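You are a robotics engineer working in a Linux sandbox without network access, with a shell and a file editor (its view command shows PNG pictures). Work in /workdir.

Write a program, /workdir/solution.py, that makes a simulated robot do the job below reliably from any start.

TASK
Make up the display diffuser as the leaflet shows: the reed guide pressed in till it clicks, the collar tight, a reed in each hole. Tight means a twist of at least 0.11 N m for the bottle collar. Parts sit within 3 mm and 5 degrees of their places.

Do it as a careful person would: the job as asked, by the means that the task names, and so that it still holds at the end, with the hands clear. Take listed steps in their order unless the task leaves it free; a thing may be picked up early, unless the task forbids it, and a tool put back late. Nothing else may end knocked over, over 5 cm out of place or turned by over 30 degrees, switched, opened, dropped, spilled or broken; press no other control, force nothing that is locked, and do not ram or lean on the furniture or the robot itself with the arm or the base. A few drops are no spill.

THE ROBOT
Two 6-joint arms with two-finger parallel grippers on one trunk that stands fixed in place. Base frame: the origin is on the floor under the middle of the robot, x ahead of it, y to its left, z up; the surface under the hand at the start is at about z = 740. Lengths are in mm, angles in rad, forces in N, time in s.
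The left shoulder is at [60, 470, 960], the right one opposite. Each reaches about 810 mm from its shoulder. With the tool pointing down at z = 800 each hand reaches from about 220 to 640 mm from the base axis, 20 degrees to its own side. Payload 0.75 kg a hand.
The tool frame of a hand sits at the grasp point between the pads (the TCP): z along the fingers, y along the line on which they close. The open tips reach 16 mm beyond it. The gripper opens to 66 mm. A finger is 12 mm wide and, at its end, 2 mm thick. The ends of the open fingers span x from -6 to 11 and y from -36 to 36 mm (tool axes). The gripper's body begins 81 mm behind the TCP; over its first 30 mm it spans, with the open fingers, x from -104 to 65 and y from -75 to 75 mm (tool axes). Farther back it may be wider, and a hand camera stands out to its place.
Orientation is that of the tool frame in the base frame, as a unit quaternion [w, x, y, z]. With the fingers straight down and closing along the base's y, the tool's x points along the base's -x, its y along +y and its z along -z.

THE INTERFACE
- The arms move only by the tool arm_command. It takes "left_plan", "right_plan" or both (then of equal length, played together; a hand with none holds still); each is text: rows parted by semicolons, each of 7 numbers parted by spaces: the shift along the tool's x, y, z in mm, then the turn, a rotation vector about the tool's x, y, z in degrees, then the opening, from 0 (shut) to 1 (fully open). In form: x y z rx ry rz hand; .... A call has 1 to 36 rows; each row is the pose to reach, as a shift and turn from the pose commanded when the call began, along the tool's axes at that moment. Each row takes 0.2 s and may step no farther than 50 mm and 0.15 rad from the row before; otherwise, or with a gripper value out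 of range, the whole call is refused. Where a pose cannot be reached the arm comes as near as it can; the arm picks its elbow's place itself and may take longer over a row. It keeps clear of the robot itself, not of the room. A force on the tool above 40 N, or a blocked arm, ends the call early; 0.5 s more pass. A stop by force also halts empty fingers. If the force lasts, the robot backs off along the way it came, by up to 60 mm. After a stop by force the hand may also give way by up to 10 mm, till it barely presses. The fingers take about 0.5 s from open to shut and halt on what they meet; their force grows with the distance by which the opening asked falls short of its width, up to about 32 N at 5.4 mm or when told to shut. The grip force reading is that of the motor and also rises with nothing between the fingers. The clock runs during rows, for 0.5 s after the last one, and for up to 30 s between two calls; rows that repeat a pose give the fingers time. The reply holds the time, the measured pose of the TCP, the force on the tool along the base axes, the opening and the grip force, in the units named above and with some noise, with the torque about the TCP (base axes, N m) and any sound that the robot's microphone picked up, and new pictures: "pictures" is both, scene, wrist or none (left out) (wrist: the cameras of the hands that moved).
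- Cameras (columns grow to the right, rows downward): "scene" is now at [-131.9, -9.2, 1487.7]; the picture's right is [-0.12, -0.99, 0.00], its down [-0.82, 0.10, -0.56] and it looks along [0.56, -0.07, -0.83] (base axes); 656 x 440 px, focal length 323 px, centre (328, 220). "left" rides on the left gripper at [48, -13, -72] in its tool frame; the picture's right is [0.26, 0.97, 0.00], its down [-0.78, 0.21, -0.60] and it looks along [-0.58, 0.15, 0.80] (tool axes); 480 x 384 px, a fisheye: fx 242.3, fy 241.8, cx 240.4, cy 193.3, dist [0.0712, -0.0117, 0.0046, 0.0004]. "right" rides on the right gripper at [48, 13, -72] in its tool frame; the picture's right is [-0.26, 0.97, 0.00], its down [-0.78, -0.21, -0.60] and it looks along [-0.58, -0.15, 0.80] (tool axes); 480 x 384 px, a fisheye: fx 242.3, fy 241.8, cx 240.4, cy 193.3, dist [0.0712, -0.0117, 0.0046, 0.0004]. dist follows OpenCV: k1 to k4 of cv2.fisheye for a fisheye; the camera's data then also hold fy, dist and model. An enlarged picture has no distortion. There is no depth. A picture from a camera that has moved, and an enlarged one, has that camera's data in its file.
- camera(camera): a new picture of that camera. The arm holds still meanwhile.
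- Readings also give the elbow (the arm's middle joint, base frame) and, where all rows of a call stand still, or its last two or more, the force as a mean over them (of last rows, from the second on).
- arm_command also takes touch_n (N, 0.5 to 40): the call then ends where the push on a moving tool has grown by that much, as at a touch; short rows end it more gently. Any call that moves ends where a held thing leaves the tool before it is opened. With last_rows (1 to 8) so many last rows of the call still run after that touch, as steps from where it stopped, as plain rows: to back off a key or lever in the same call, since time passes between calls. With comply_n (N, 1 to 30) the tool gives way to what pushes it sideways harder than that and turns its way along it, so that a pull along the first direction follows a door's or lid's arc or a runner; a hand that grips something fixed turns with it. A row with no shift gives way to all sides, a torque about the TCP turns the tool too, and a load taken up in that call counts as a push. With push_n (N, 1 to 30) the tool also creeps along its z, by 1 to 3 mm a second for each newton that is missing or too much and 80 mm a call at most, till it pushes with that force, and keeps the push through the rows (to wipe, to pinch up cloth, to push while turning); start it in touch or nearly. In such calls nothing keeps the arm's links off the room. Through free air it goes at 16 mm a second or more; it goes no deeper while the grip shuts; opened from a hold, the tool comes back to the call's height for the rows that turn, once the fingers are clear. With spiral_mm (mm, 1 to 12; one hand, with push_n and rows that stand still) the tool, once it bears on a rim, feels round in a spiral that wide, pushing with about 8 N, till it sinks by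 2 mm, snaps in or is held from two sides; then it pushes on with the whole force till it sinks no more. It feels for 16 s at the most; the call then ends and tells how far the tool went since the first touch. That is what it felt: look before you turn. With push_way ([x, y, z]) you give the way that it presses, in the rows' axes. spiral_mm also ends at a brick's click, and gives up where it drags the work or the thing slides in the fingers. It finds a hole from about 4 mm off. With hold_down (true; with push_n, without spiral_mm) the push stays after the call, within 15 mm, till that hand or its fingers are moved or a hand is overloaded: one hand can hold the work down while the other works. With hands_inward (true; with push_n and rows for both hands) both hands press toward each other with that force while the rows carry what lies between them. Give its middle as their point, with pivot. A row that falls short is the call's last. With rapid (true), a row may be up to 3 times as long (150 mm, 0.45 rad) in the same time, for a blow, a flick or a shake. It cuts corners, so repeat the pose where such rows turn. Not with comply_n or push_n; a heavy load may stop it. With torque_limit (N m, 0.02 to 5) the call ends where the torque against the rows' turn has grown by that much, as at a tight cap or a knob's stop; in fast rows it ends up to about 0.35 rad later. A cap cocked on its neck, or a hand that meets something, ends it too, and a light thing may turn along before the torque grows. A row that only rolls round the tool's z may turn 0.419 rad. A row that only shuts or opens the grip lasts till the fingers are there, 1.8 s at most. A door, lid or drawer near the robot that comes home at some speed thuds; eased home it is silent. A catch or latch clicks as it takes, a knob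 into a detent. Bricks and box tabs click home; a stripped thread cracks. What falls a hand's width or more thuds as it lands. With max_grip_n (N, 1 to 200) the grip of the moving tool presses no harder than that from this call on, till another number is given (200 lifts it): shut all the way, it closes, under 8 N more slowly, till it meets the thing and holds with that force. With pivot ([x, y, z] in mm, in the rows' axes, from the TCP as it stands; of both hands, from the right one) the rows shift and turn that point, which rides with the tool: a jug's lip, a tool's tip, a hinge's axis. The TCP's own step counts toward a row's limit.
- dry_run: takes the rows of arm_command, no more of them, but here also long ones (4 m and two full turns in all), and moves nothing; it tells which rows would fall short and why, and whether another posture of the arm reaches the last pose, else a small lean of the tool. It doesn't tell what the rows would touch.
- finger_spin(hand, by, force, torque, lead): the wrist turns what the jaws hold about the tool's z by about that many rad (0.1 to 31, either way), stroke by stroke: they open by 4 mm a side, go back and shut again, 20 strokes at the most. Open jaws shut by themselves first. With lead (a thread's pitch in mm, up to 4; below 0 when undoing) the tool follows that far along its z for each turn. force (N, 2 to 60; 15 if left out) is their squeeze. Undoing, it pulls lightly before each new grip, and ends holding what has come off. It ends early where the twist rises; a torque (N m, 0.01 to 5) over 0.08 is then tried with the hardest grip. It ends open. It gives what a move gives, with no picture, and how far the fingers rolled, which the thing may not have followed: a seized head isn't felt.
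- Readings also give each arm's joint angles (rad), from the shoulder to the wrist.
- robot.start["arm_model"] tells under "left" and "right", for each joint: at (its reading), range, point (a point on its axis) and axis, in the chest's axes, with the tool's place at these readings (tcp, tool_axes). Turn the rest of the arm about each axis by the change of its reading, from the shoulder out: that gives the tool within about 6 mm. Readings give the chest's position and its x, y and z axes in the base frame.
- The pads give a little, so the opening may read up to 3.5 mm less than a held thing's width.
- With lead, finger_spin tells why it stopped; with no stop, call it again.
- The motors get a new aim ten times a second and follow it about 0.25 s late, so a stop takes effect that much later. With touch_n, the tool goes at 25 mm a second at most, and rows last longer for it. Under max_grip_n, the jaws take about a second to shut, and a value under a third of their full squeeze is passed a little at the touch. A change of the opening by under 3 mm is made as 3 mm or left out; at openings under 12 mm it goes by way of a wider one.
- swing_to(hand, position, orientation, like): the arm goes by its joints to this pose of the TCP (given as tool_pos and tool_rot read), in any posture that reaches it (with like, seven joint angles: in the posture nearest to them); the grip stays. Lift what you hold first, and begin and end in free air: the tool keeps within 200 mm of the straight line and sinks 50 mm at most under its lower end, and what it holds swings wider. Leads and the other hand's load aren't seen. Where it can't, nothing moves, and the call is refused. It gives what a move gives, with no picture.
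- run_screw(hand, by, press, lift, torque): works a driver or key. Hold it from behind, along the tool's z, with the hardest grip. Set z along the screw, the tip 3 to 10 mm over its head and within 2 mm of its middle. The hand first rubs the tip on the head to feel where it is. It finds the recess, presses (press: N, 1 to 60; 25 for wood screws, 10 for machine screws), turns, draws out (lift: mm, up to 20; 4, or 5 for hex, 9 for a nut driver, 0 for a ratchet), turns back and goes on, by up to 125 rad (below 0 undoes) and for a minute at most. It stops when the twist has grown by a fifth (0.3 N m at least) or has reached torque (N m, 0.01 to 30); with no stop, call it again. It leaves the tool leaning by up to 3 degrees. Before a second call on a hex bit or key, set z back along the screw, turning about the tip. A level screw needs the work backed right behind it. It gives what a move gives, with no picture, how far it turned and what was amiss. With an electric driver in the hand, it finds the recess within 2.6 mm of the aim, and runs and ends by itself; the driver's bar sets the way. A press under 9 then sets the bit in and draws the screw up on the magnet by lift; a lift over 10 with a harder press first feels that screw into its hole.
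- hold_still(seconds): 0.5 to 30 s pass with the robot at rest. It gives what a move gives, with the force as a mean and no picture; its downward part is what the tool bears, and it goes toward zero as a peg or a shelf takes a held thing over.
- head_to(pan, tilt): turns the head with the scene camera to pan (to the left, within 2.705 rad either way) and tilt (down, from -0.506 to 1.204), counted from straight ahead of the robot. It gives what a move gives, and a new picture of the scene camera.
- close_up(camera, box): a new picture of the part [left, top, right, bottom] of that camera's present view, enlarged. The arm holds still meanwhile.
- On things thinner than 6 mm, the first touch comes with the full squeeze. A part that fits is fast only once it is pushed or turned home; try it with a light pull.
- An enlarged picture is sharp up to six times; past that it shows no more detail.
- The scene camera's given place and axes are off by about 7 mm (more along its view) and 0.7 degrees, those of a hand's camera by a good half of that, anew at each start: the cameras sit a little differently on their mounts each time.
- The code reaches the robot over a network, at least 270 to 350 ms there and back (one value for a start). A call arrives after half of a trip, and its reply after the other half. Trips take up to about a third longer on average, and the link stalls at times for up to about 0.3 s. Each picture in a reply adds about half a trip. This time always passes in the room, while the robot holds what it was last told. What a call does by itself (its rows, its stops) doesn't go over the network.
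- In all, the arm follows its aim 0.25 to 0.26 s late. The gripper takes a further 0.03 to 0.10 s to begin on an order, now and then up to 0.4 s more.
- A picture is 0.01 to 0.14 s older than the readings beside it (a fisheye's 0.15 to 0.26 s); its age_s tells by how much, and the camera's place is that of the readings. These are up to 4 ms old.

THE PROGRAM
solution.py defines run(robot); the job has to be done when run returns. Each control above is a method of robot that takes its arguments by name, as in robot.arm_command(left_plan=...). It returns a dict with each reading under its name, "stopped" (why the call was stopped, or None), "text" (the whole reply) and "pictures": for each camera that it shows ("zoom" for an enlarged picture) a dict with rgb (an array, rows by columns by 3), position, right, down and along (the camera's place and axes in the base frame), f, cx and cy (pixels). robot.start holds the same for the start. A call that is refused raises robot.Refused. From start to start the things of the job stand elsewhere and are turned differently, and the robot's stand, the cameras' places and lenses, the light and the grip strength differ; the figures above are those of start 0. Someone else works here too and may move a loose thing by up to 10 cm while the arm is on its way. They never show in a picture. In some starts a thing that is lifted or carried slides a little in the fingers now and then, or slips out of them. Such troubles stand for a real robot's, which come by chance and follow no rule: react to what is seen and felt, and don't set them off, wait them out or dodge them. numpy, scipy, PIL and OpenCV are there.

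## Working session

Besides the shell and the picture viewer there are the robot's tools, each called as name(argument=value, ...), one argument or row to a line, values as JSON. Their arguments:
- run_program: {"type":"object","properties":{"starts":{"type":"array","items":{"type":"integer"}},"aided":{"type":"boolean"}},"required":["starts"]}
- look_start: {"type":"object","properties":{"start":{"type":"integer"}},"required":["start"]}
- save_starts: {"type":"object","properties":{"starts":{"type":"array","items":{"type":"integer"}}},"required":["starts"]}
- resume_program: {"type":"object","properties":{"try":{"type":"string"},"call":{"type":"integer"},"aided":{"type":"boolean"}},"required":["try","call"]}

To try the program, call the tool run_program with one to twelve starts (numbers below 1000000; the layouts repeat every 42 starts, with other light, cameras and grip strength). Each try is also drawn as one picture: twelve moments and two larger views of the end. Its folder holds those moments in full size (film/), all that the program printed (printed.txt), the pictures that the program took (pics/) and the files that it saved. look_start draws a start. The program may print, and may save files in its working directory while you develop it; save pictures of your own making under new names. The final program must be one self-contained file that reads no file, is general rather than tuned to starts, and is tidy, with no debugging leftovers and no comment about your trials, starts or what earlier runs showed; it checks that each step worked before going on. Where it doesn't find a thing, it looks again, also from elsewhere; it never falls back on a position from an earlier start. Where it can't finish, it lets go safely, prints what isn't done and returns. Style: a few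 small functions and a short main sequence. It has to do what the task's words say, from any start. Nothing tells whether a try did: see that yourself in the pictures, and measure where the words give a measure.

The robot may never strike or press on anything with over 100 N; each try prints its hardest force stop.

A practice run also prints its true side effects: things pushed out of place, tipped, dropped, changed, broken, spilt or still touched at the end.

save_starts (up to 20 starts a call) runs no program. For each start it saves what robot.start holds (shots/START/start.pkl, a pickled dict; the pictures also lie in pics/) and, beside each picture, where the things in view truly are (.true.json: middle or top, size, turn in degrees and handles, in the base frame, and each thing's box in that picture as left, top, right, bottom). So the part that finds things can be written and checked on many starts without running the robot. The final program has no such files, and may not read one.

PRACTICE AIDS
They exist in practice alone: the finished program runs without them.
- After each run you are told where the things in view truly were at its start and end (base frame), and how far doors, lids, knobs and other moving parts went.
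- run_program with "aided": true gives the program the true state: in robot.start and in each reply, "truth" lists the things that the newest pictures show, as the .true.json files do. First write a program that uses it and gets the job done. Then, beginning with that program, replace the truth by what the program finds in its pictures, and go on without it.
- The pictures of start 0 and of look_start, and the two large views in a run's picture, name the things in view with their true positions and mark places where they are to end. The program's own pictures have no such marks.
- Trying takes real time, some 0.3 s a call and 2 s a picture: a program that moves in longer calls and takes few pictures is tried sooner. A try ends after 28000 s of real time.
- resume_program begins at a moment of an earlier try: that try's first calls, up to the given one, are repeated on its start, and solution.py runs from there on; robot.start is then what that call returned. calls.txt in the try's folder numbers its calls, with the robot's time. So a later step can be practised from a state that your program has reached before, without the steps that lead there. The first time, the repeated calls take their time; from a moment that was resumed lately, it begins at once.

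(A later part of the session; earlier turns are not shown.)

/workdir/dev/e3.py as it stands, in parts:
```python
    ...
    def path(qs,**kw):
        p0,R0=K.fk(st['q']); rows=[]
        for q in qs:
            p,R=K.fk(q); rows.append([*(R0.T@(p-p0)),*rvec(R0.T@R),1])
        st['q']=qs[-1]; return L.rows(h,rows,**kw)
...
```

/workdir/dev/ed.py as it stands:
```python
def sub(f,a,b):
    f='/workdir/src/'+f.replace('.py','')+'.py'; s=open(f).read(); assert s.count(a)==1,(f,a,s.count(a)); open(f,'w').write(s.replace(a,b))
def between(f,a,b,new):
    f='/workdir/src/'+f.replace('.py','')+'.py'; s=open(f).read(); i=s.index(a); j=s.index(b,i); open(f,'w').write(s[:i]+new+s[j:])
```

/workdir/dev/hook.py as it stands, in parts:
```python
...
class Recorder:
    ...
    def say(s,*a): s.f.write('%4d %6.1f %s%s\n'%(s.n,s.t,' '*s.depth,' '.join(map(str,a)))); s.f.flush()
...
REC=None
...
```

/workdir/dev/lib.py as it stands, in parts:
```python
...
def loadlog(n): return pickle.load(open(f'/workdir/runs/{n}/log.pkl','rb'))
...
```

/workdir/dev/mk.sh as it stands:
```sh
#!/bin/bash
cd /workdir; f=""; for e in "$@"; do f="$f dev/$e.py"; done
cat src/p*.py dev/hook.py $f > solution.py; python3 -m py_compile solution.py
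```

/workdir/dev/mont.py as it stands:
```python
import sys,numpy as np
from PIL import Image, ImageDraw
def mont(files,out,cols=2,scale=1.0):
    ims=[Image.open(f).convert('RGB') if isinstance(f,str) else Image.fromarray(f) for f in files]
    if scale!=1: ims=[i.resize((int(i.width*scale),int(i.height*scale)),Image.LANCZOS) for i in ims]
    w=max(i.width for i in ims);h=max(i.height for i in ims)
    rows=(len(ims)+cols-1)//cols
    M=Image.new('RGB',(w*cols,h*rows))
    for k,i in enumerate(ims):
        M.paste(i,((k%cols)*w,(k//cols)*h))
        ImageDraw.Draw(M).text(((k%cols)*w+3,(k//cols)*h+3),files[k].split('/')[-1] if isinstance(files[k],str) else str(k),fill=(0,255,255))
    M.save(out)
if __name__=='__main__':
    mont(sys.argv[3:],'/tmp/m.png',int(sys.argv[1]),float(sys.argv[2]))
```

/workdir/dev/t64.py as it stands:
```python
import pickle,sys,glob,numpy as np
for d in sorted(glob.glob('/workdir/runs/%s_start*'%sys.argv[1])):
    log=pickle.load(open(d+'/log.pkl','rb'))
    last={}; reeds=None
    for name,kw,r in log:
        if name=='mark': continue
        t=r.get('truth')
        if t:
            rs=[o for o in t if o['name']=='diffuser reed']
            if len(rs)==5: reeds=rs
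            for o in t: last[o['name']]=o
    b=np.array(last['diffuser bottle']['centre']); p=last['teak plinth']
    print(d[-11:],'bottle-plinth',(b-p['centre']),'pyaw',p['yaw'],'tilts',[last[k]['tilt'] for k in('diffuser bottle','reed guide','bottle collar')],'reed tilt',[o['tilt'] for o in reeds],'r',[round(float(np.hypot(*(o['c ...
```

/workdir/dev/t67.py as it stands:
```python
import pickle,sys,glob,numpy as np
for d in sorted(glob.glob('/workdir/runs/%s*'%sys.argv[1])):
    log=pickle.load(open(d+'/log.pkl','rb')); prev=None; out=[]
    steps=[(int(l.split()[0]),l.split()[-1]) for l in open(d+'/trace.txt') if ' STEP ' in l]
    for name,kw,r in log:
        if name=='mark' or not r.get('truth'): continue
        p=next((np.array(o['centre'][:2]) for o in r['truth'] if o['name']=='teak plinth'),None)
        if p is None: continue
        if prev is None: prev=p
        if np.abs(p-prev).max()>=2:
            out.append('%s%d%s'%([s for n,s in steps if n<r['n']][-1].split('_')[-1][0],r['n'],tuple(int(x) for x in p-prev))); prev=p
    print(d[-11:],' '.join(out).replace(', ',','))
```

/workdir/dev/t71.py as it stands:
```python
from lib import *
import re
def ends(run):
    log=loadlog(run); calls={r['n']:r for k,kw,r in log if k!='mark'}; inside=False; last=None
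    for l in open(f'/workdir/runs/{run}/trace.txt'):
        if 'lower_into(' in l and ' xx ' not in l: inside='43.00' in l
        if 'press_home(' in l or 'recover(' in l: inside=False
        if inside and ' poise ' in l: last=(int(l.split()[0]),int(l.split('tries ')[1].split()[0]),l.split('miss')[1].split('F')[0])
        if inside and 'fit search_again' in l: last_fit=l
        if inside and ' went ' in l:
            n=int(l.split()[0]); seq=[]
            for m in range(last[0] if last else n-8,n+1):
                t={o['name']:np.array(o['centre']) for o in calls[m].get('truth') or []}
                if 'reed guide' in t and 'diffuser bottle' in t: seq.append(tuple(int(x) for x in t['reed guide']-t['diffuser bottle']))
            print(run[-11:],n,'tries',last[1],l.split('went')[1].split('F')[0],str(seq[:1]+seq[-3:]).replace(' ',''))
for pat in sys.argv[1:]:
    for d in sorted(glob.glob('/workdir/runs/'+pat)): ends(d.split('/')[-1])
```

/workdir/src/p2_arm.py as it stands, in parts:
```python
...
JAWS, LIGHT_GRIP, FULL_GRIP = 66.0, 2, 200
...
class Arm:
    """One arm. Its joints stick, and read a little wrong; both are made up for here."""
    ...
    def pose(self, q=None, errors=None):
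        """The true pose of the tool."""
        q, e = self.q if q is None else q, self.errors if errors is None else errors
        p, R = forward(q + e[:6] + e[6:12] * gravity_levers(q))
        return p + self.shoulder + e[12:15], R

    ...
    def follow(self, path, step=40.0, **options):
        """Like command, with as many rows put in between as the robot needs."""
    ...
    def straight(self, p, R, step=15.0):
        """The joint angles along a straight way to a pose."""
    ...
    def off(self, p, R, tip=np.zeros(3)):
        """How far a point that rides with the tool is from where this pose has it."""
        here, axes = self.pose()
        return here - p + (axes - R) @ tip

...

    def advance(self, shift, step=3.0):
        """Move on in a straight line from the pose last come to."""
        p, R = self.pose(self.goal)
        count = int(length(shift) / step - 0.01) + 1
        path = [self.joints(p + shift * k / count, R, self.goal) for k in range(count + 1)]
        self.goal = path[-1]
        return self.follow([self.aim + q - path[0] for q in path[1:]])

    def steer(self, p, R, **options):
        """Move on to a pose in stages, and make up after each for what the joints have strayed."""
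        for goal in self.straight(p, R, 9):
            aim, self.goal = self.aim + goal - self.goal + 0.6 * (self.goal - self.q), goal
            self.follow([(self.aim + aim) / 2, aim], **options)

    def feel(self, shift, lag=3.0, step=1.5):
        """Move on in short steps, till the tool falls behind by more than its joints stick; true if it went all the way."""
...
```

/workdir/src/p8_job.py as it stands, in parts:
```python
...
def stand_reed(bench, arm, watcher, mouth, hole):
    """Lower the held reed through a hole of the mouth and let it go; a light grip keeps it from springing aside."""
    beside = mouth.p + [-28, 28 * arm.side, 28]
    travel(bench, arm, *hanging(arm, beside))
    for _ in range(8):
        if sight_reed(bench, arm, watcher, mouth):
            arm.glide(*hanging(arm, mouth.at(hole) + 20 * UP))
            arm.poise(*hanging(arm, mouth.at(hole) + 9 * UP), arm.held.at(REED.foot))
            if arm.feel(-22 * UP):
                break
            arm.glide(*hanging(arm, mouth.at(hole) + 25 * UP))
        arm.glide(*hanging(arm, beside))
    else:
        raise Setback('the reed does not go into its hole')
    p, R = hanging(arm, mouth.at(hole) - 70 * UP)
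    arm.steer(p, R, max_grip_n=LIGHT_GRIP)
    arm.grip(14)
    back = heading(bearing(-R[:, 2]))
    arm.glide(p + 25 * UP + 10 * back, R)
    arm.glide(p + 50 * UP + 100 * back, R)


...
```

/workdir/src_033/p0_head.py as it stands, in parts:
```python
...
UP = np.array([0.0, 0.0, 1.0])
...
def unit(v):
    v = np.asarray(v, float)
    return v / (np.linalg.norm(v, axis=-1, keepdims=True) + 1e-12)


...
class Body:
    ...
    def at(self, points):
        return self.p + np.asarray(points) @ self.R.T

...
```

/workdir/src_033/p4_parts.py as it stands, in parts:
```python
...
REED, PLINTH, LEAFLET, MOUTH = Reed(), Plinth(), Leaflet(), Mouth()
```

```bash
cd /workdir; cat > dev/t73.py <<'EOF'
from lib import *
log=loadlog(sys.argv[1]); a,b=int(sys.argv[2]),int(sys.argv[3]); h=sys.argv[4]; last=None
for k,kw,r in log:
    if k=='mark' or not a<=r['n']<=b: continue
    q=np.delete(r[h+'_joint angles'],2); p=np.array(r[h+'_tool_pos'])
    plan=kw.get(h+'_plan','')
    if last is not None: print(r['n'],r['time'],k[:7],(p-last[0]).round(1),((q-last[1])*1e3).round().astype(int),q.round(2) if r['n']==a+1 else '',len(plan.split(';')) if plan else '',plan.split(';')[-1])
    last=p,q
EOF
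python3 dev/t73.py 036_start54 855 889 right
```

```text
856 1625.5 arm_com [0.9 0.  3. ] [  1  -6  -4  12   5 -13] [ 0.83  0.1   2.18 -0.03 -0.72  0.02] 7 -1.873 0.243 0.438 0.072 -0.162 -0.136 0.000
857 1627.8 arm_com [-1.7 -0.2 -1. ] [ 0  0  5 -8 -8  7]  7 0.646 0.693 -0.057 -0.195 0.006 0.083 0.000
858 1630.1 arm_com [ 1.5  2.2 -0.4] [ 0  7 -8 -2  7  2]  7 -0.012 -0.095 0.581 0.022 0.062 0.015 0.000
859 1632.4 arm_com [-1.5 -0.8  0. ] [ 4 -3  7  5 -6 -5]  7 -0.203 -0.194 -0.568 0.051 -0.024 0.013 0.000
860 1634.6 arm_com [-0.3  0.9  0.3] [-2  2 -4 -5  2  5]  7 -0.193 -0.450 0.070 0.029 0.033 0.031 0.000
861 1636.9 arm_com [0.4 0.1 0.5] [ 0  0 -2  0 -2 -2]  7 -0.078 -0.761 -0.163 0.116 0.031 0.010 0.000
862 1639.3 arm_com [-0.2 -1.3 -0.3] [ 0 -4  6  3  0  0]  7 0.123 -0.663 -0.301 0.102 0.081 0.044 0.000
863 1641.6 arm_com [ 1.3 -0.4  0.1] [-3  0 -6 -1 13 -3]  7 0.013 -0.391 0.179 0.042 0.051 -0.007 0.000
864 1643.8 arm_com [-0.5 -0.4 -0.3] [ 0  0  6 -2 -9  9]  7 0.042 0.107 -0.088 -0.006 -0.110 0.087 0.000
865 1644.9 arm_com [ 0.   0.2 -1.1] [ 0  2  0 -2  0  0]  1 1.501 0.027 -0.026 -0.008 -0.000 0.007 0.000
866 1646.2 arm_com [ 0.5  0.1 -2.5] [ 0  5  0  4 -4  0]  1 1.501 0.026 -0.026 -0.008 -0.000 0.007 0.000
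867 1647.3 arm_com [ 0.3  0.  -1.2] [ 0  4  1  0 -3  1]  1 1.501 0.026 -0.026 -0.008 -0.000 0.007 0.000
868 1648.4 arm_com [ 0.   0.1 -0.7] [ 0  3  0  0 -7  0]  1 1.501 0.026 -0.026 -0.008 -0.000 0.007 0.000
869 1649.6 arm_com [-0.3 -0.1 -1. ] [ 0  2  2  0 -4  0]  1 1.502 0.025 -0.026 -0.007 -0.000 0.007 0.000
870 1650.7 arm_com [ 0.  -0.1 -1.3] [ 0  3  2 -2 -5  0]  1 1.502 0.025 -0.026 -0.007 -0.000 0.007 0.000
871 1651.8 arm_com [ 0.1  0.  -1.6] [ 0  4  2  0 -7  0]  1 1.502 0.025 -0.026 -0.007 -0.000 0.007 0.000
872 1652.9 arm_com [-0.2 -0.1 -1.6] [ 0  3  3  0 -5  0]  1 1.502 0.024 -0.026 -0.007 -0.000 0.007 0.000
873 1654.0 arm_com [ 0.2  0.3 -1.7] [ 0  4  0  0 -5  0]  1 1.502 0.024 -0.026 -0.007 -0.000 0.007 0.000
874 1655.1 arm_com [ 0.  -0.3 -0.6] [ 0  2  2  2 -4  0]  1 1.502 0.024 -0.026 -0.007 -0.000 0.007 0.000
875 1656.3 arm_com [ 0.1 -0.1 -2. ] [ 0  5  2  0 -5  0]  1 1.502 0.023 -0.026 -0.007 -0.000 0.007 0.000
876 1657.5 arm_com [ 0.3  0.3 -3. ] [ 0  7  0  0 -5  0]  1 1.502 0.023 -0.026 -0.007 -0.000 0.007 0.000
877 1658.7 arm_com [-0.3 -0.2 -0.9] [ 0  3  3  0 -7  0]  1 1.502 0.023 -0.026 -0.007 -0.000 0.007 0.000
878 1659.8 arm_com [ 0.3  0.4 -2.1] [ 0  4  0  0 -4  0]  1 1.502 0.022 -0.026 -0.007 -0.000 0.007 0.000
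879 1661.1 arm_com [-1.   1.  -7.8] [ -2  23   5  -9 -26   2]  2 8.413 -0.126 -0.040 -0.013 0.078 0.134 0.000
880 1662.4 arm_com [ 0.4 -0.9 -8.1] [  0  20   9   3 -33   0]  2 8.446 -0.472 -0.379 0.188 -0.069 0.126 0.000
881 1663.7 arm_com [ 0.4  0.3 -8.5] [  0  23   4   0 -28   2]  2 8.532 0.190 -0.128 0.060 -0.010 -0.029 0.000
882 1665.0 arm_com [ 0.4 -1.3 -7.7] [  0  21   7   9 -24  -7]  2 8.360 0.393 -0.434 0.047 -0.047 -0.115 0.000
883 1666.3 arm_com [ 0.7 -0.7 -8.3] [  0  25   5   7 -30  -5]  2 8.648 1.276 -0.094 -0.200 -0.130 -0.100 0.000
884 1667.6 arm_com [-0.3  0.8 -8.6] [  0  31   2  -3 -44  -4]  2 8.591 2.059 -0.111 -0.403 -0.108 -0.090 0.000
885 1668.9 arm_com [-1.   1.3 -9.8] [  3  28   1   3 -24  -2]  2 8.357 1.788 -0.346 -0.317 0.195 0.086 0.000
886 1670.4 arm_com [-0.6  0.4 -0.4] [ 0  0  0 -3  0  0]  2 0.000 0.000 0.000 0.000 0.000 0.000 0.212
887 1672.1 arm_com [-8.1 -6.2 24.3] [  2 -98  30 -11  71   7]  4 -33.400 -2.564 -10.487 0.168 -0.696 0.224 0.212
888 1675.8 arm_com [-60.1 -66.2  27.5] [   0 -309  302    0    0    2]  14 -25.223 2.666 -89.284 0.083 0.185 -0.213 0.212Traceback (most recent call last):
  File "/workdir/dev/t73.py", line 5, in <module>
    q=np.delete(r[h+'_joint angles'],2); p=np.array(r[h+'_tool_pos'])
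                ~^^^^^^^^^^^^^^^^^^^
KeyError: 'right_joint angles'
```

```bash
cd /workdir/dev; python3 - <<'EOF'
from ed import *
sub('p2_arm','''    def steer(self, p, R, **options):
        """Move on to a pose in stages, and make up after each for what the joints have strayed."""
        for goal in self.straight(p, R, 9):
            aim, self.goal = self.aim + goal - self.goal + 0.6 * (self.goal - self.q), goal
            self.follow([(self.aim + aim) / 2, aim], **options)

''','')
sub('p2_arm','''    def advance(self, shift, step=3.0):
        """Move on in a straight line from the pose last come to."""''','''    def advance(self, shift, step=1.5, **options):
        """Move on in a straight line from the pose last come to, so slowly that the joints do not stray."""''')
sub('p2_arm','''        return self.follow([self.aim + q - path[0] for q in path[1:]])''','''        return self.follow([self.aim + q - path[0] for q in path[1:]], **options)''')
sub('p8_job','''    arm.steer(p, R, max_grip_n=LIGHT_GRIP)''','''    arm.advance((p - arm.pose()[0]) * UP, max_grip_n=LIGHT_GRIP)''')
EOF
cd ..; grep -n "advance(" src/*; cat > dev/x3.py <<'EOF'

RESUME='/workdir/runs/033_start54/state_561.pkl'
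adv0=Arm.advance
def advance(self, shift, *a, **options):
    if not options: return adv0(self,shift,*a)
    p,R=self.pose(self.goal); foot=self.held.at(REED.foot); F=np.array([unit(R[:,2]*[1,1,0]),R[:,1]])
    REC.say('steer',(self.q-self.goal)*1e3,F@self.off(p,R,foot),F@self.off(p,R))
    r=adv0(self,shift,*a,**options)
    REC.say('steer',(self.q-self.goal)*1e3,F@self.off(p,R,foot),F@self.off(p,R),'END')
    return r
Arm.advance=advance
EOF
dev/mk.sh x3
```

```text
src/p2_arm.py:228:    def advance(self, shift, step=1.5, **options):
src/p2_arm.py:240:            if not self.advance(step * way):
src/p8_job.py:229:    arm.advance((p - arm.pose()[0]) * UP, max_grip_n=LIGHT_GRIP)
```

resume_program(
  try="033_start54",
  call=561,
  aided=true,
)

```text
start 54: the program ran to its end; ended at 1648 s after 282 calls; force stops 0; side effects: none; picture: runs/037_start54/film.png
truly, at the start (base frame, mm): diffuser bottle middle [548.0, -94.0, 788.0], turned -156.0 degrees; diffuser reed middle [386.0, -290.0, 762.0], turned 180.0 degrees; diffuser reed middle [408.0, -290.0, 762.0], turned 180.0 degrees; diffuser reed middle [430.0, -290.0, 762.0], turned 180.0 degrees; diffuser reed middle [452.0, -290.0, 762.0], turned 180.0 degrees; diffuser reed middle [474.0, -290.0, 762.0], turned 180.0 degrees; reed guide middle [478.0, 76.0, 756.0], turned -61.0 degrees; bottle collar middle [294.0, -80.0, 752.0], turned 176.0 degrees; teak plinth middle [440.0, -80.0, 761.0], turned -90.0 degrees; diffuser parts board middle [430.0, -100.0, 751.0], turned -90.0 degrees; diffuser leaflet middle [774.0, -202.0, 873.0], turned -103.0 degrees
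truly, at the end (base frame, mm): diffuser bottle middle [434.0, -85.0, 798.0], turned -83.0 degrees; diffuser reed middle [434.0, -92.0, 860.0], turned 46.0 degrees; diffuser reed middle [428.0, -84.0, 860.0], turned 46.0 degrees; diffuser reed middle [434.0, -79.0, 860.0], turned 47.0 degrees; diffuser reed middle [441.0, -87.0, 860.0], turned 45.0 degrees; diffuser reed middle [443.0, -81.0, 860.0], turned 46.0 degrees; reed guide middle [434.0, -85.0, 842.0], turned -51.0 degrees; bottle collar middle [434.0, -85.0, 840.0], turned 38.0 degrees
t=1648 calls 843 reed 128; reed 93; reed 106; reed 89; reed 104
```

```bash
cd /workdir; grep ' steer' runs/037_start54/trace.txt | cut -c1-140; python3 dev/t72.py 037
```

```text
 619 1213.2  steer [ 0.91  0.18 -2.92 -0.21 -0.96  2.62] [1.34 1.01] [0.63 0.52]
 621 1222.8  steer [ 0.66 -1.87 -1.71  0.07  5.29  3.96] [0.06 0.96] [0.39 0.18] END
 668 1306.0  steer [-0.55  0.76 -5.57  6.11  7.4  -4.13] [ 0.73 -1.16] [ 1.23 -1.14]
 670 1315.4  steer [-0.98 -0.41 -6.05 -2.85  7.07 -2.03] [ 1.38 -0.65] [1.5  0.03] END
 726 1411.5  steer [ 0.77 -2.3  -1.56  2.3   1.67  0.07] [0.59 0.44] [0.17 0.11]
 728 1420.9  steer [ 0.24 -1.79 -1.01  0.67  2.56  4.16] [0.25 0.82] [ 0.21 -0.05] END
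 774 1500.8  steer [ 0.93  2.13  1.09  4.13 -0.11 -5.97] [-0.69 -0.74] [-0.09 -0.12]
 776 1510.2  steer [-0.14  2.25  4.02 -2.92 -4.92 -1.75] [-1.25 -0.23] [-0.99  0.39] END
 829 1604.3  steer [-0.71 -3.13  0.83  2.48  2.76 -4.39] [-0.5  -1.25] [-0.41 -0.71]
 831 1614.1  steer [-0.73 -1.61  2.12 -4.8  -0.53  0.58] [-0.55 -0.11] [-0.56  0.25] END
n tilt0 tilt1 tilt2 drop lean | drift f,y | rot f,y | moved f,y | creep f,y | w gf
037_start54   2.0   0.0   1.0   1.0  19.0  91.7   1.0   1.5   0.1  -0.2   0.2   2.8  -0.3   0.7   3.1   3.7
037_start54   3.0   0.0   1.0   1.0  19.0  89.0   0.3   2.8  -0.1  -0.8   0.5  -2.2   0.0   0.3   3.1   3.0
037_start54   1.0   1.0   2.0   2.0  19.0  91.6   0.4   3.4   0.1  -0.6   0.6  -2.2  -0.1   0.0   3.1   3.6
037_start54   4.0   0.0   2.0   2.0  19.0  92.1  -1.1   1.9   0.1  -0.4   2.8  -0.2  -0.1   0.3   3.1   3.6
037_start54   5.0   0.0   2.0   2.0  18.0  91.9  -0.5   2.6   0.0  -0.3   2.8  -0.2  -0.2   0.4   3.1   3.0
```

```bash
cd /workdir; dev/mk.sh
```

```text
(no output)
```

run_program(
  starts=[86,88,98,89,92,93,94,97,91,96,99,100],
  aided=true,
)

```text
start 86: the program ran to its end; ended at 1767 s after 929 calls; force stops 0; side effects: none; picture: runs/038_start86/film.png
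truly, at the start (base frame, mm): diffuser bottle middle [553.0, 191.0, 792.0], turned 45.0 degrees; diffuser reed middle [436.0, -190.0, 762.0], turned -180.0 degrees; diffuser reed middle [458.0, -190.0, 762.0], turned -180.0 degrees; diffuser reed middle [480.0, -190.0, 762.0], turned -180.0 degrees; diffuser reed middle [502.0, -190.0, 762.0], turned -180.0 degrees; diffuser reed middle [524.0, -190.0, 762.0], turned -180.0 degrees; reed guide middle [413.0, 182.0, 756.0], turned -132.0 degrees; bottle collar middle [429.0, 244.0, 761.0], turned -18.0 degrees; teak plinth middle [490.0, 20.0, 761.0], turned -90.0 degrees; diffuser parts board middle [480.0, 0.0, 751.0], turned -90.0 degrees
truly, at the end (base frame, mm): diffuser bottle middle [475.0, 33.0, 798.0], turned -18.0 degrees; diffuser reed middle [480.0, 39.0, 860.0], turned 51.0 degrees; diffuser reed middle [472.0, 39.0, 860.0], turned 51.0 degrees; diffuser reed middle [483.0, 27.0, 860.0], turned 51.0 degrees; diffuser reed middle [475.0, 27.0, 860.0], turned 51.0 degrees; diffuser reed middle [467.0, 35.0, 860.0], turned 51.0 degrees; reed guide middle [475.0, 33.0, 842.0], turned 18.0 degrees; bottle collar middle [475.0, 33.0, 840.0], turned -28.0 degrees
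t=1767 calls 929 survey 91; bottle 111; guide 155; collar 540; reed 145; reed 100; reed 136; reed 106; reed 121

start 88: the program ran to its end; ended at 1688 s after 934 calls; force stops 0; side effects: none; picture: runs/038_start88/film.png
truly, at the start (base frame, mm): diffuser bottle middle [559.0, 184.0, 792.0], turned -54.0 degrees; diffuser reed middle [436.0, -190.0, 762.0], turned -180.0 degrees; diffuser reed middle [458.0, -190.0, 762.0], turned -180.0 degrees; diffuser reed middle [480.0, -190.0, 762.0], turned -180.0 degrees; diffuser reed middle [502.0, -190.0, 762.0], turned -180.0 degrees; diffuser reed middle [524.0, -190.0, 762.0], turned -180.0 degrees; reed guide middle [372.0, 178.0, 748.0], turned -43.0 degrees; bottle collar middle [439.0, 224.0, 761.0], turned -45.0 degrees; teak plinth middle [490.0, 20.0, 761.0], turned -90.0 degrees; diffuser parts board middle [480.0, 0.0, 751.0], turned -90.0 degrees
truly, at the end (base frame, mm): diffuser bottle middle [479.0, 31.0, 798.0], turned -165.0 degrees; diffuser reed middle [479.0, 41.0, 860.0], turned 51.0 degrees; diffuser reed middle [486.0, 25.0, 860.0], turned 50.0 degrees; diffuser reed middle [470.0, 34.0, 860.0], turned 51.0 degrees; diffuser reed middle [477.0, 25.0, 860.0], turned 50.0 degrees; diffuser reed middle [486.0, 37.0, 860.0], turned 50.0 degrees; reed guide middle [479.0, 31.0, 842.0], turned 9.0 degrees; bottle collar middle [479.0, 31.0, 840.0], turned 30.0 degrees
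t577 Setback: the collar is no longer where it was
t=1688 calls 934 survey 94; bottle 108; guide 146; collar 612; reed 126; reed 90; reed 93; reed 91; reed 89

start 98: the program ran to its end; ended at 1699 s after 884 calls; force stops 0; side effects: none; picture: runs/038_start98/film.png
truly, at the start (base frame, mm): diffuser bottle middle [557.0, 217.0, 792.0], turned -102.0 degrees; diffuser reed middle [436.0, -140.0, 762.0], turned 180.0 degrees; diffuser reed middle [458.0, -140.0, 762.0], turned 180.0 degrees; diffuser reed middle [480.0, -140.0, 762.0], turned 180.0 degrees; diffuser reed middle [502.0, -140.0, 762.0], turned 180.0 degrees; diffuser reed middle [524.0, -140.0, 762.0], turned 180.0 degrees; reed guide middle [595.0, -31.0, 754.0], turned -80.0 degrees; bottle collar middle [333.0, 300.0, 752.0], turned 119.0 degrees; teak plinth middle [490.0, 70.0, 761.0], turned -90.0 degrees; diffuser parts board middle [480.0, 50.0, 751.0], turned -90.0 degrees
truly, at the end (base frame, mm): diffuser bottle middle [487.0, 72.0, 798.0], turned -145.0 degrees; diffuser reed middle [491.0, 80.0, 860.0], turned 50.0 degrees; diffuser reed middle [493.0, 72.0, 860.0], turned 50.0 degrees; diffuser reed middle [480.0, 72.0, 860.0], turned 52.0 degrees; diffuser reed middle [488.0, 63.0, 860.0], turned 51.0 degrees; diffuser reed middle [483.0, 81.0, 860.0], turned 52.0 degrees; reed guide middle [487.0, 72.0, 842.0], turned 104.0 degrees; bottle collar middle [487.0, 72.0, 840.0], turned -179.0 degrees
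t=1699 calls 884 survey 94; bottle 117; guide 293; collar 412; reed 153; reed 86; reed 93; reed 91; reed 99

start 89: the program ran to its end; ended at 1669 s after 884 calls; force stops 0; side effects: none; picture: runs/038_start89/film.png
truly, at the start (base frame, mm): diffuser bottle middle [544.0, -266.0, 768.0], turned 97.0 degrees; diffuser reed middle [336.0, -340.0, 762.0], turned 180.0 degrees; diffuser reed middle [358.0, -340.0, 762.0], turned 180.0 degrees; diffuser reed middle [380.0, -340.0, 762.0], turned 180.0 degrees; diffuser reed middle [402.0, -340.0, 762.0], turned 180.0 degrees; diffuser reed middle [424.0, -340.0, 762.0], turned 180.0 degrees; reed guide middle [467.0, 12.0, 756.0], turned 110.0 degrees; bottle collar middle [482.0, 82.0, 759.0], turned 159.0 degrees; teak plinth middle [390.0, -130.0, 761.0], turned -90.0 degrees; diffuser parts board middle [380.0, -150.0, 751.0], turned -90.0 degrees; diffuser leaflet middle [732.0, -170.0, 873.0], turned -87.0 degrees
truly, at the end (base frame, mm): diffuser bottle middle [388.0, -132.0, 798.0], turned 162.0 degrees; diffuser reed middle [392.0, -138.0, 860.0], turned 45.0 degrees; diffuser reed middle [379.0, -129.0, 860.0], turned 47.0 degrees; diffuser reed middle [383.0, -139.0, 860.0], turned 46.0 degrees; diffuser reed middle [389.0, -125.0, 860.0], turned 45.0 degrees; diffuser reed middle [394.0, -130.0, 860.0], turned 43.0 degrees; reed guide middle [388.0, -132.0, 842.0], turned 129.0 degrees; bottle collar middle [388.0, -132.0, 840.0], turned 160.0 degrees; diffuser parts board middle [379.0, -150.0, 751.0], turned -90.0 degrees
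t=1669 calls 884 survey 110; bottle 241; guide 117; collar 397; reed 129; reed 111; reed 95; reed 121; reed 96

start 92: the program ran to its end; ended at 1713 s after 921 calls; force stops 0; side effects: none; picture: runs/038_start92/film.png
truly, at the start (base frame, mm): diffuser bottle middle [421.0, 158.0, 792.0], turned -121.0 degrees; diffuser reed middle [286.0, -240.0, 762.0], turned -180.0 degrees; diffuser reed middle [308.0, -240.0, 762.0], turned -180.0 degrees; diffuser reed middle [330.0, -240.0, 762.0], turned -180.0 degrees; diffuser reed middle [352.0, -240.0, 762.0], turned -180.0 degrees; diffuser reed middle [374.0, -240.0, 762.0], turned -180.0 degrees; reed guide middle [468.0, -45.0, 748.0], turned -30.0 degrees; bottle collar middle [189.0, 170.0, 752.0], turned -91.0 degrees; teak plinth middle [340.0, -30.0, 761.0], turned -90.0 degrees; diffuser parts board middle [330.0, -50.0, 751.0], turned -90.0 degrees; diffuser leaflet middle [687.0, -64.0, 873.0], turned -83.0 degrees
truly, at the end (base frame, mm): diffuser bottle middle [339.0, -34.0, 798.0], turned -123.0 degrees; diffuser reed middle [344.0, -43.0, 860.0], turned 56.0 degrees; diffuser reed middle [330.0, -32.0, 860.0], turned 58.0 degrees; diffuser reed middle [335.0, -40.0, 860.0], turned 57.0 degrees; diffuser reed middle [338.0, -28.0, 860.0], turned 58.0 degrees; diffuser reed middle [345.0, -32.0, 860.0], turned 57.0 degrees; reed guide middle [339.0, -34.0, 842.0], turned -8.0 degrees; bottle collar middle [339.0, -34.0, 840.0], turned -125.0 degrees
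t=1713 calls 921 survey 97; bottle 159; guide 246; collar 437; reed 124; reed 100; reed 96; reed 101; reed 105

start 93: the program ran to its end; ended at 1460 s after 785 calls; force stops 0; side effects: none; picture: runs/038_start93/film.png
truly, at the start (base frame, mm): diffuser bottle middle [499.0, -137.0, 788.0], turned 144.0 degrees; diffuser reed middle [336.0, -340.0, 762.0], turned -180.0 degrees; diffuser reed middle [358.0, -340.0, 762.0], turned -180.0 degrees; diffuser reed middle [380.0, -340.0, 762.0], turned -180.0 degrees; diffuser reed middle [402.0, -340.0, 762.0], turned -180.0 degrees; diffuser reed middle [424.0, -340.0, 762.0], turned -180.0 degrees; reed guide middle [520.0, 36.0, 747.0], turned 104.0 degrees; bottle collar middle [365.0, 89.0, 761.0], turned -77.0 degrees; teak plinth middle [390.0, -130.0, 761.0], turned -90.0 degrees; diffuser parts board middle [380.0, -150.0, 751.0], turned -90.0 degrees; diffuser leaflet middle [709.0, -211.0, 873.0], turned -76.0 degrees
truly, at the end (base frame, mm): diffuser bottle middle [388.0, -132.0, 798.0], turned -123.0 degrees; diffuser reed middle [395.0, -126.0, 860.0], turned 46.0 degrees; diffuser reed middle [395.0, -137.0, 860.0], turned 45.0 degrees; diffuser reed middle [385.0, -122.0, 860.0], turned 50.0 degrees; diffuser reed middle [389.0, -142.0, 860.0], turned 46.0 degrees; diffuser reed middle [378.0, -132.0, 860.0], turned 49.0 degrees; reed guide middle [388.0, -132.0, 842.0], turned 100.0 degrees; bottle collar middle [388.0, -132.0, 840.0], turned 164.0 degrees; diffuser parts board middle [379.0, -150.0, 751.0], turned -90.0 degrees; teak plinth middle [388.0, -131.0, 761.0], turned -91.0 degrees
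t=1460 calls 785 survey 103; bottle 102; guide 255; collar 259; reed 123; reed 88; reed 98; reed 92; reed 102

start 94: the program ran to its end; ended at 1557 s after 821 calls; force stops 0; side effects: none; picture: runs/038_start94/film.png
truly, at the start (base frame, mm): diffuser bottle middle [337.0, 105.0, 792.0], turned -94.0 degrees; diffuser reed middle [286.0, -290.0, 762.0], turned -180.0 degrees; diffuser reed middle [308.0, -290.0, 762.0], turned -180.0 degrees; diffuser reed middle [330.0, -290.0, 762.0], turned -180.0 degrees; diffuser reed middle [352.0, -290.0, 762.0], turned -180.0 degrees; diffuser reed middle [374.0, -290.0, 762.0], turned -180.0 degrees; reed guide middle [218.0, -172.0, 754.0], turned -146.0 degrees; bottle collar middle [218.0, 6.0, 757.0], turned -46.0 degrees; teak plinth middle [340.0, -80.0, 761.0], turned -90.0 degrees; diffuser parts board middle [330.0, -100.0, 751.0], turned -90.0 degrees; diffuser leaflet middle [650.0, -92.0, 873.0], turned -81.0 degrees
truly, at the end (base frame, mm): diffuser bottle middle [339.0, -82.0, 798.0], turned 164.0 degrees; diffuser reed middle [331.0, -84.0, 860.0], turned 54.0 degrees; diffuser reed middle [339.0, -89.0, 860.0], turned 54.0 degrees; diffuser reed middle [337.0, -73.0, 860.0], turned 55.0 degrees; diffuser reed middle [345.0, -85.0, 860.0], turned 54.0 degrees; diffuser reed middle [343.0, -76.0, 860.0], turned 54.0 degrees; reed guide middle [339.0, -82.0, 842.0], turned -120.0 degrees; bottle collar middle [339.0, -82.0, 840.0], turned 81.0 degrees
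t374 Setback: the bottle is no longer where it was
t=1557 calls 821 survey 120; bottle 195; guide 247; collar 251; reed 122; reed 94; reed 94; reed 95; reed 93

start 97: the program ran to its end; ended at 2029 s after 1007 calls; force stops 0; side effects: none; picture: runs/038_start97/film.png
truly, at the start (base frame, mm): diffuser bottle middle [480.0, 100.0, 792.0], turned 55.0 degrees; diffuser reed middle [386.0, -290.0, 762.0], turned -180.0 degrees; diffuser reed middle [408.0, -290.0, 762.0], turned -180.0 degrees; diffuser reed middle [430.0, -290.0, 762.0], turned -180.0 degrees; diffuser reed middle [452.0, -290.0, 762.0], turned -180.0 degrees; diffuser reed middle [474.0, -290.0, 762.0], turned -180.0 degrees; reed guide middle [541.0, -10.0, 747.0], turned 133.0 degrees; bottle collar middle [397.0, 141.0, 761.0], turned 130.0 degrees; teak plinth middle [440.0, -80.0, 761.0], turned -90.0 degrees; diffuser parts board middle [430.0, -100.0, 751.0], turned -90.0 degrees
truly, at the end (base frame, mm): diffuser bottle middle [437.0, -82.0, 798.0], turned 78.0 degrees; diffuser reed middle [431.0, -89.0, 860.0], turned 46.0 degrees; diffuser reed middle [429.0, -78.0, 860.0], turned 47.0 degrees; diffuser reed middle [440.0, -91.0, 860.0], turned 45.0 degrees; diffuser reed middle [441.0, -74.0, 860.0], turned 46.0 degrees; diffuser reed middle [447.0, -83.0, 860.0], turned 45.0 degrees; reed guide middle [437.0, -82.0, 842.0], turned -13.0 degrees; bottle collar middle [437.0, -82.0, 840.0], turned 37.0 degrees
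t1153 Setback: the collar is no longer where it was
t=2029 calls 1007 survey 363; bottle 159; guide 280; collar 455; reed 134; reed 88; reed 94; reed 88; reed 100

start 91: the program ran to its end; ended at 1448 s after 784 calls; force stops 0; side effects: none; picture: runs/038_start91/film.png
truly, at the start (base frame, mm): diffuser bottle middle [445.0, -67.0, 788.0], turned 100.0 degrees; diffuser reed middle [286.0, -290.0, 762.0], turned 180.0 degrees; diffuser reed middle [308.0, -290.0, 762.0], turned 180.0 degrees; diffuser reed middle [330.0, -290.0, 762.0], turned 180.0 degrees; diffuser reed middle [352.0, -290.0, 762.0], turned 180.0 degrees; diffuser reed middle [374.0, -290.0, 762.0], turned 180.0 degrees; reed guide middle [243.0, -181.0, 756.0], turned 2.0 degrees; bottle collar middle [200.0, 127.0, 752.0], turned -98.0 degrees; teak plinth middle [340.0, -80.0, 761.0], turned -90.0 degrees; diffuser parts board middle [330.0, -100.0, 751.0], turned -90.0 degrees; diffuser leaflet middle [646.0, -133.0, 873.0], turned -97.0 degrees
truly, at the end (base frame, mm): diffuser bottle middle [338.0, -82.0, 798.0], turned 170.0 degrees; diffuser reed middle [334.0, -89.0, 860.0], turned 54.0 degrees; diffuser reed middle [331.0, -83.0, 860.0], turned 55.0 degrees; diffuser reed middle [344.0, -86.0, 860.0], turned 54.0 degrees; diffuser reed middle [337.0, -72.0, 860.0], turned 57.0 degrees; diffuser reed middle [347.0, -79.0, 860.0], turned 53.0 degrees; reed guide middle [338.0, -82.0, 842.0], turned -130.0 degrees; bottle collar middle [338.0, -82.0, 840.0], turned 19.0 degrees
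t=1448 calls 784 survey 98; bottle 98; guide 111; collar 397; reed 126; reed 92; reed 91; reed 109; reed 90

start 96: the program ran to its end; ended at 1462 s after 785 calls; force stops 0; side effects: none; picture: runs/038_start96/film.png
truly, at the start (base frame, mm): diffuser bottle middle [548.0, -94.0, 788.0], turned -156.0 degrees; diffuser reed middle [386.0, -290.0, 762.0], turned 180.0 degrees; diffuser reed middle [408.0, -290.0, 762.0], turned 180.0 degrees; diffuser reed middle [430.0, -290.0, 762.0], turned 180.0 degrees; diffuser reed middle [452.0, -290.0, 762.0], turned 180.0 degrees; diffuser reed middle [474.0, -290.0, 762.0], turned 180.0 degrees; reed guide middle [478.0, 76.0, 756.0], turned -61.0 degrees; bottle collar middle [294.0, -80.0, 752.0], turned 176.0 degrees; teak plinth middle [440.0, -80.0, 761.0], turned -90.0 degrees; diffuser parts board middle [430.0, -100.0, 751.0], turned -90.0 degrees
truly, at the end (base frame, mm): diffuser bottle middle [436.0, -83.0, 798.0], turned -87.0 degrees; diffuser reed middle [427.0, -84.0, 860.0], turned 47.0 degrees; diffuser reed middle [434.0, -90.0, 860.0], turned 46.0 degrees; diffuser reed middle [431.0, -75.0, 860.0], turned 49.0 degrees; diffuser reed middle [445.0, -85.0, 860.0], turned 45.0 degrees; diffuser reed middle [441.0, -79.0, 860.0], turned 47.0 degrees; reed guide middle [436.0, -83.0, 842.0], turned -109.0 degrees; bottle collar middle [436.0, -83.0, 840.0], turned 38.0 degrees
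t=1462 calls 785 survey 133; bottle 84; guide 227; collar 261; reed 131; reed 93; reed 90; reed 89; reed 93

start 99: the program ran to its end; ended at 1415 s after 786 calls; force stops 0; side effects: none; picture: runs/038_start99/film.png
truly, at the start (base frame, mm): diffuser bottle middle [445.0, -8.0, 788.0], turned -169.0 degrees; diffuser reed middle [286.0, -90.0, 762.0], turned 180.0 degrees; diffuser reed middle [308.0, -90.0, 762.0], turned 180.0 degrees; diffuser reed middle [330.0, -90.0, 762.0], turned 180.0 degrees; diffuser reed middle [352.0, -90.0, 762.0], turned 180.0 degrees; diffuser reed middle [374.0, -90.0, 762.0], turned 180.0 degrees; reed guide middle [240.0, 25.0, 756.0], turned -24.0 degrees; bottle collar middle [199.0, 187.0, 752.0], turned -72.0 degrees; teak plinth middle [340.0, 120.0, 761.0], turned -90.0 degrees; diffuser parts board middle [330.0, 100.0, 751.0], turned -90.0 degrees; diffuser leaflet middle [682.0, 99.0, 873.0], turned -110.0 degrees
truly, at the end (base frame, mm): diffuser bottle middle [335.0, 126.0, 798.0], turned 31.0 degrees; diffuser reed middle [327.0, 119.0, 860.0], turned 66.0 degrees; diffuser reed middle [337.0, 120.0, 860.0], turned 64.0 degrees; diffuser reed middle [327.0, 131.0, 860.0], turned 66.0 degrees; diffuser reed middle [341.0, 129.0, 860.0], turned 64.0 degrees; diffuser reed middle [334.0, 133.0, 860.0], turned 65.0 degrees; reed guide middle [335.0, 126.0, 842.0], turned -7.0 degrees; bottle collar middle [335.0, 126.0, 840.0], turned 92.0 degrees; teak plinth middle [336.0, 125.0, 761.0], turned -91.0 degrees
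t850 Setback: the collar is not where it was
t878 Setback: the collar is not where it was
t904 Setback: the collar is not where it was
t=1415 calls 786 survey 110; bottle 90; guide 122; collar 287; reed 205; reed 89; reed 88; reed 97; reed 92

start 100: the program ran to its end; ended at 1531 s after 807 calls; force stops 0; side effects: none; picture: runs/038_start100/film.png
truly, at the start (base frame, mm): diffuser bottle middle [495.0, 244.0, 788.0], turned 82.0 degrees; diffuser reed middle [336.0, -140.0, 762.0], turned 180.0 degrees; diffuser reed middle [358.0, -140.0, 762.0], turned 180.0 degrees; diffuser reed middle [380.0, -140.0, 762.0], turned 180.0 degrees; diffuser reed middle [402.0, -140.0, 762.0], turned 180.0 degrees; diffuser reed middle [424.0, -140.0, 762.0], turned 180.0 degrees; reed guide middle [418.0, 252.0, 756.0], turned 31.0 degrees; bottle collar middle [335.0, 264.0, 761.0], turned 65.0 degrees; teak plinth middle [390.0, 70.0, 761.0], turned -90.0 degrees; diffuser parts board middle [380.0, 50.0, 751.0], turned -90.0 degrees; diffuser leaflet middle [728.0, -49.0, 873.0], turned -75.0 degrees
truly, at the end (base frame, mm): diffuser bottle middle [388.0, 70.0, 798.0], turned 1.0 degrees; diffuser reed middle [393.0, 75.0, 860.0], turned 57.0 degrees; diffuser reed middle [385.0, 79.0, 860.0], turned 58.0 degrees; diffuser reed middle [394.0, 67.0, 860.0], turned 57.0 degrees; diffuser reed middle [382.0, 73.0, 860.0], turned 59.0 degrees; diffuser reed middle [387.0, 64.0, 860.0], turned 57.0 degrees; reed guide middle [388.0, 70.0, 842.0], turned -134.0 degrees; bottle collar middle [388.0, 70.0, 840.0], turned 23.0 degrees
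t326 Setback: the bottle is no longer where it was
t=1531 calls 807 survey 91; bottle 214; guide 113; collar 346; reed 119; reed 98; reed 96; reed 102; reed 109
```

```bash
cd /workdir; python3 dev/t66.py 038; python3 dev/t64.py 038 | cut -c1-220; python3 dev/t67.py 038 | cut -c1-200; python3 dev/t71.py '038*' | cut -c1-130
```

```text
60 tilt hist [ 2 40 11  3  3  1] drop [16.   20.   23.05]
038_start93 [ 3.  23.   0.   4.   9.8 10.8  0.   1. ]
038_start93 [ 5. 22.  1.  5.  9. 10. -1.  0.]
038_start96 [ 3.  22.   1.   4.   9.2  9.4  1.   1. ]
038_start99 [ 5. 15.  0.  4. 10. 10. -2.  2.]
1 [0 9 3]
2 [1 7 3 1]
3 [0 8 1 1 2]
4 [1 9 1 1]
5 [0 7 3 0 1 1]
38_start100 bottle-plinth [-1.  0. 37.] pyaw -91.0 tilts [0, 0, 0] reed tilt [2, 1, 2, 1, 1] r [7.1, 9.5, 6.7, 6.7, 6.1]
038_start86 bottle-plinth [-1. -1. 37.] pyaw -92.0 tilts [0, 0, 0] reed tilt [1, 2, 2, 2, 1] r [7.8, 6.7, 10.0, 6.0, 8.2]
038_start88 bottle-plinth [ 0.  0. 37.] pyaw -92.0 tilts [0, 0, 0] reed tilt [1, 1, 2, 2, 1] r [10.0, 9.2, 9.5, 6.3, 9.2]
038_start89 bottle-plinth [ 0. -1. 37.] pyaw -91.0 tilts [0, 0, 0] reed tilt [2, 2, 1, 0, 2] r [7.2, 9.5, 8.6, 7.1, 6.3]
038_start91 bottle-plinth [ 1.  0. 37.] pyaw -91.0 tilts [0, 0, 0] reed tilt [1, 1, 0, 3, 2] r [8.1, 7.1, 7.2, 10.0, 9.5]
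038_start92 bottle-plinth [ 1.  0. 37.] pyaw -91.0 tilts [0, 0, 0] reed tilt [3, 1, 1, 2, 2] r [10.3, 9.2, 7.2, 6.1, 6.3]
038_start93 bottle-plinth [ 0. -1. 37.] pyaw -91.0 tilts [0, 0, 0] reed tilt [0, 1, 4, 3, 5] r [9.2, 8.6, 10.4, 10.0, 10.0]
038_start94 bottle-plinth [ 0. -1. 37.] pyaw -91.0 tilts [0, 0, 0] reed tilt [1, 2, 1, 1, 2] r [8.2, 7.0, 9.2, 6.7, 7.2]
038_start96 bottle-plinth [-1.  0. 37.] pyaw -91.0 tilts [0, 0, 0] reed tilt [1, 1, 4, 1, 1] r [9.1, 7.3, 9.4, 9.2, 6.4]
038_start97 bottle-plinth [ 0. -2. 37.] pyaw -91.0 tilts [0, 0, 0] reed tilt [2, 0, 2, 1, 1] r [9.2, 8.9, 9.5, 8.9, 10.0]
038_start98 bottle-plinth [ 1.  0. 37.] pyaw -91.0 tilts [0, 0, 0] reed tilt [2, 2, 2, 2, 1] r [8.9, 6.0, 7.0, 9.1, 9.8]
038_start99 bottle-plinth [-1.  1. 37.] pyaw -91.0 tilts [0, 0, 0] reed tilt [4, 2, 2, 2, 1] r [10.6, 6.3, 9.4, 6.7, 7.1]
38_start100 g306(1,-2) c481(-1,2)
038_start86 c368(-2,2) c396(-1,2) c421(-2,1) c475(-1,2) c500(-2,1) c533(-1,2) c565(-2,2) c590(-2,2)
038_start88 c395(-1,2) c427(-2,1) c480(-1,2) c505(-2,1) c531(-1,2) c615(-1,2) c647(-2,1)
038_start89 r770(-2,-1)
038_start91 c366(-2,0) c467(0,-2)
038_start92 c544(0,-2) c614(-1,-2)
038_start93 r636(-2,-1)
038_start94 
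038_start96 c435(-2,-1) c500(-1,-2)
038_start97 c715(-2,0)
038_start98 c502(-2,1) r743(-2,1)
038_start99 c366(-1,2) c397(-2,1) c426(-1,2)
38_start100 285 tries 1  [  0.79  -0.87 -10.68]  [(0,0,55),(-1,0,45),(0,0,45),(0,-1,45)]
038_start86 261 tries 8  [ 0.23 -1.3  -5.78]  [(0,0,54),(0,0,48),(0,-1,48),(1,-1,48)]
038_start88 239 tries 5  [-0.15 -0.04 -6.24]  [(0,0,57),(-1,1,51),(-1,1,50),(0,0,50)]
038_start88 254 tries 3  [ 0.21 -1.15 -6.13]  [(1,-1,56),(1,-2,50),(1,-1,50),(1,-2,50)]
038_start88 268 tries 4  [-0.03 -0.66 -8.93]  [(0,1,58),(0,1,50),(0,1,49),(0,1,48)]
038_start89 314 tries 4  [  0.52   0.61 -10.59]  [(0,0,56),(0,0,45),(0,1,45),(0,1,45)]
038_start91 236 tries 1  [  0.75   1.21 -10.16]  [(0,0,55),(1,1,45),(1,1,45),(1,0,45)]
038_start92 350 tries 1  [  1.07   1.06 -10.31]  [(0,0,55),(0,0,45),(0,1,45),(1,1,45)]
038_start93 314 tries 3  [ 0.01 -0.38 -9.54]  [(0,0,55),(0,0,45),(-1,-1,45),(0,-1,45)]
038_start94 354 tries 2  [  0.64   1.07 -10.14]  [(0,0,55),(-1,1,45),(0,1,45),(0,0,45)]
038_start96 292 tries 8  [ 1.19  0.8  -4.66]  [(1,-1,55),(2,-1,52),(2,0,50),(2,0,50)]
038_start96 308 tries 4  [ 0.53  0.24 -9.34]  [(0,1,55),(0,0,45),(0,0,45),(1,1,45)]
038_start97 428 tries 6  [ 0.61 -0.09 -4.91]  [(2,0,55),(2,0,50),(2,0,50),(2,0,50)]
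038_start97 455 tries 9  [ 1.03  0.98 -7.94]  [(0,0,53),(0,0,46),(1,0,45),(1,1,45)]
038_start98 333 tries 2  [ 0.36  0.03 -6.4 ]  [(1,-1,55),(1,0,50),(0,-1,49),(0,-1,48)]
038_start99 249 tries 1  [-0.13 -0.16 -8.89]  [(0,0,55),(0,0,46),(0,0,46),(0,0,46)]
```

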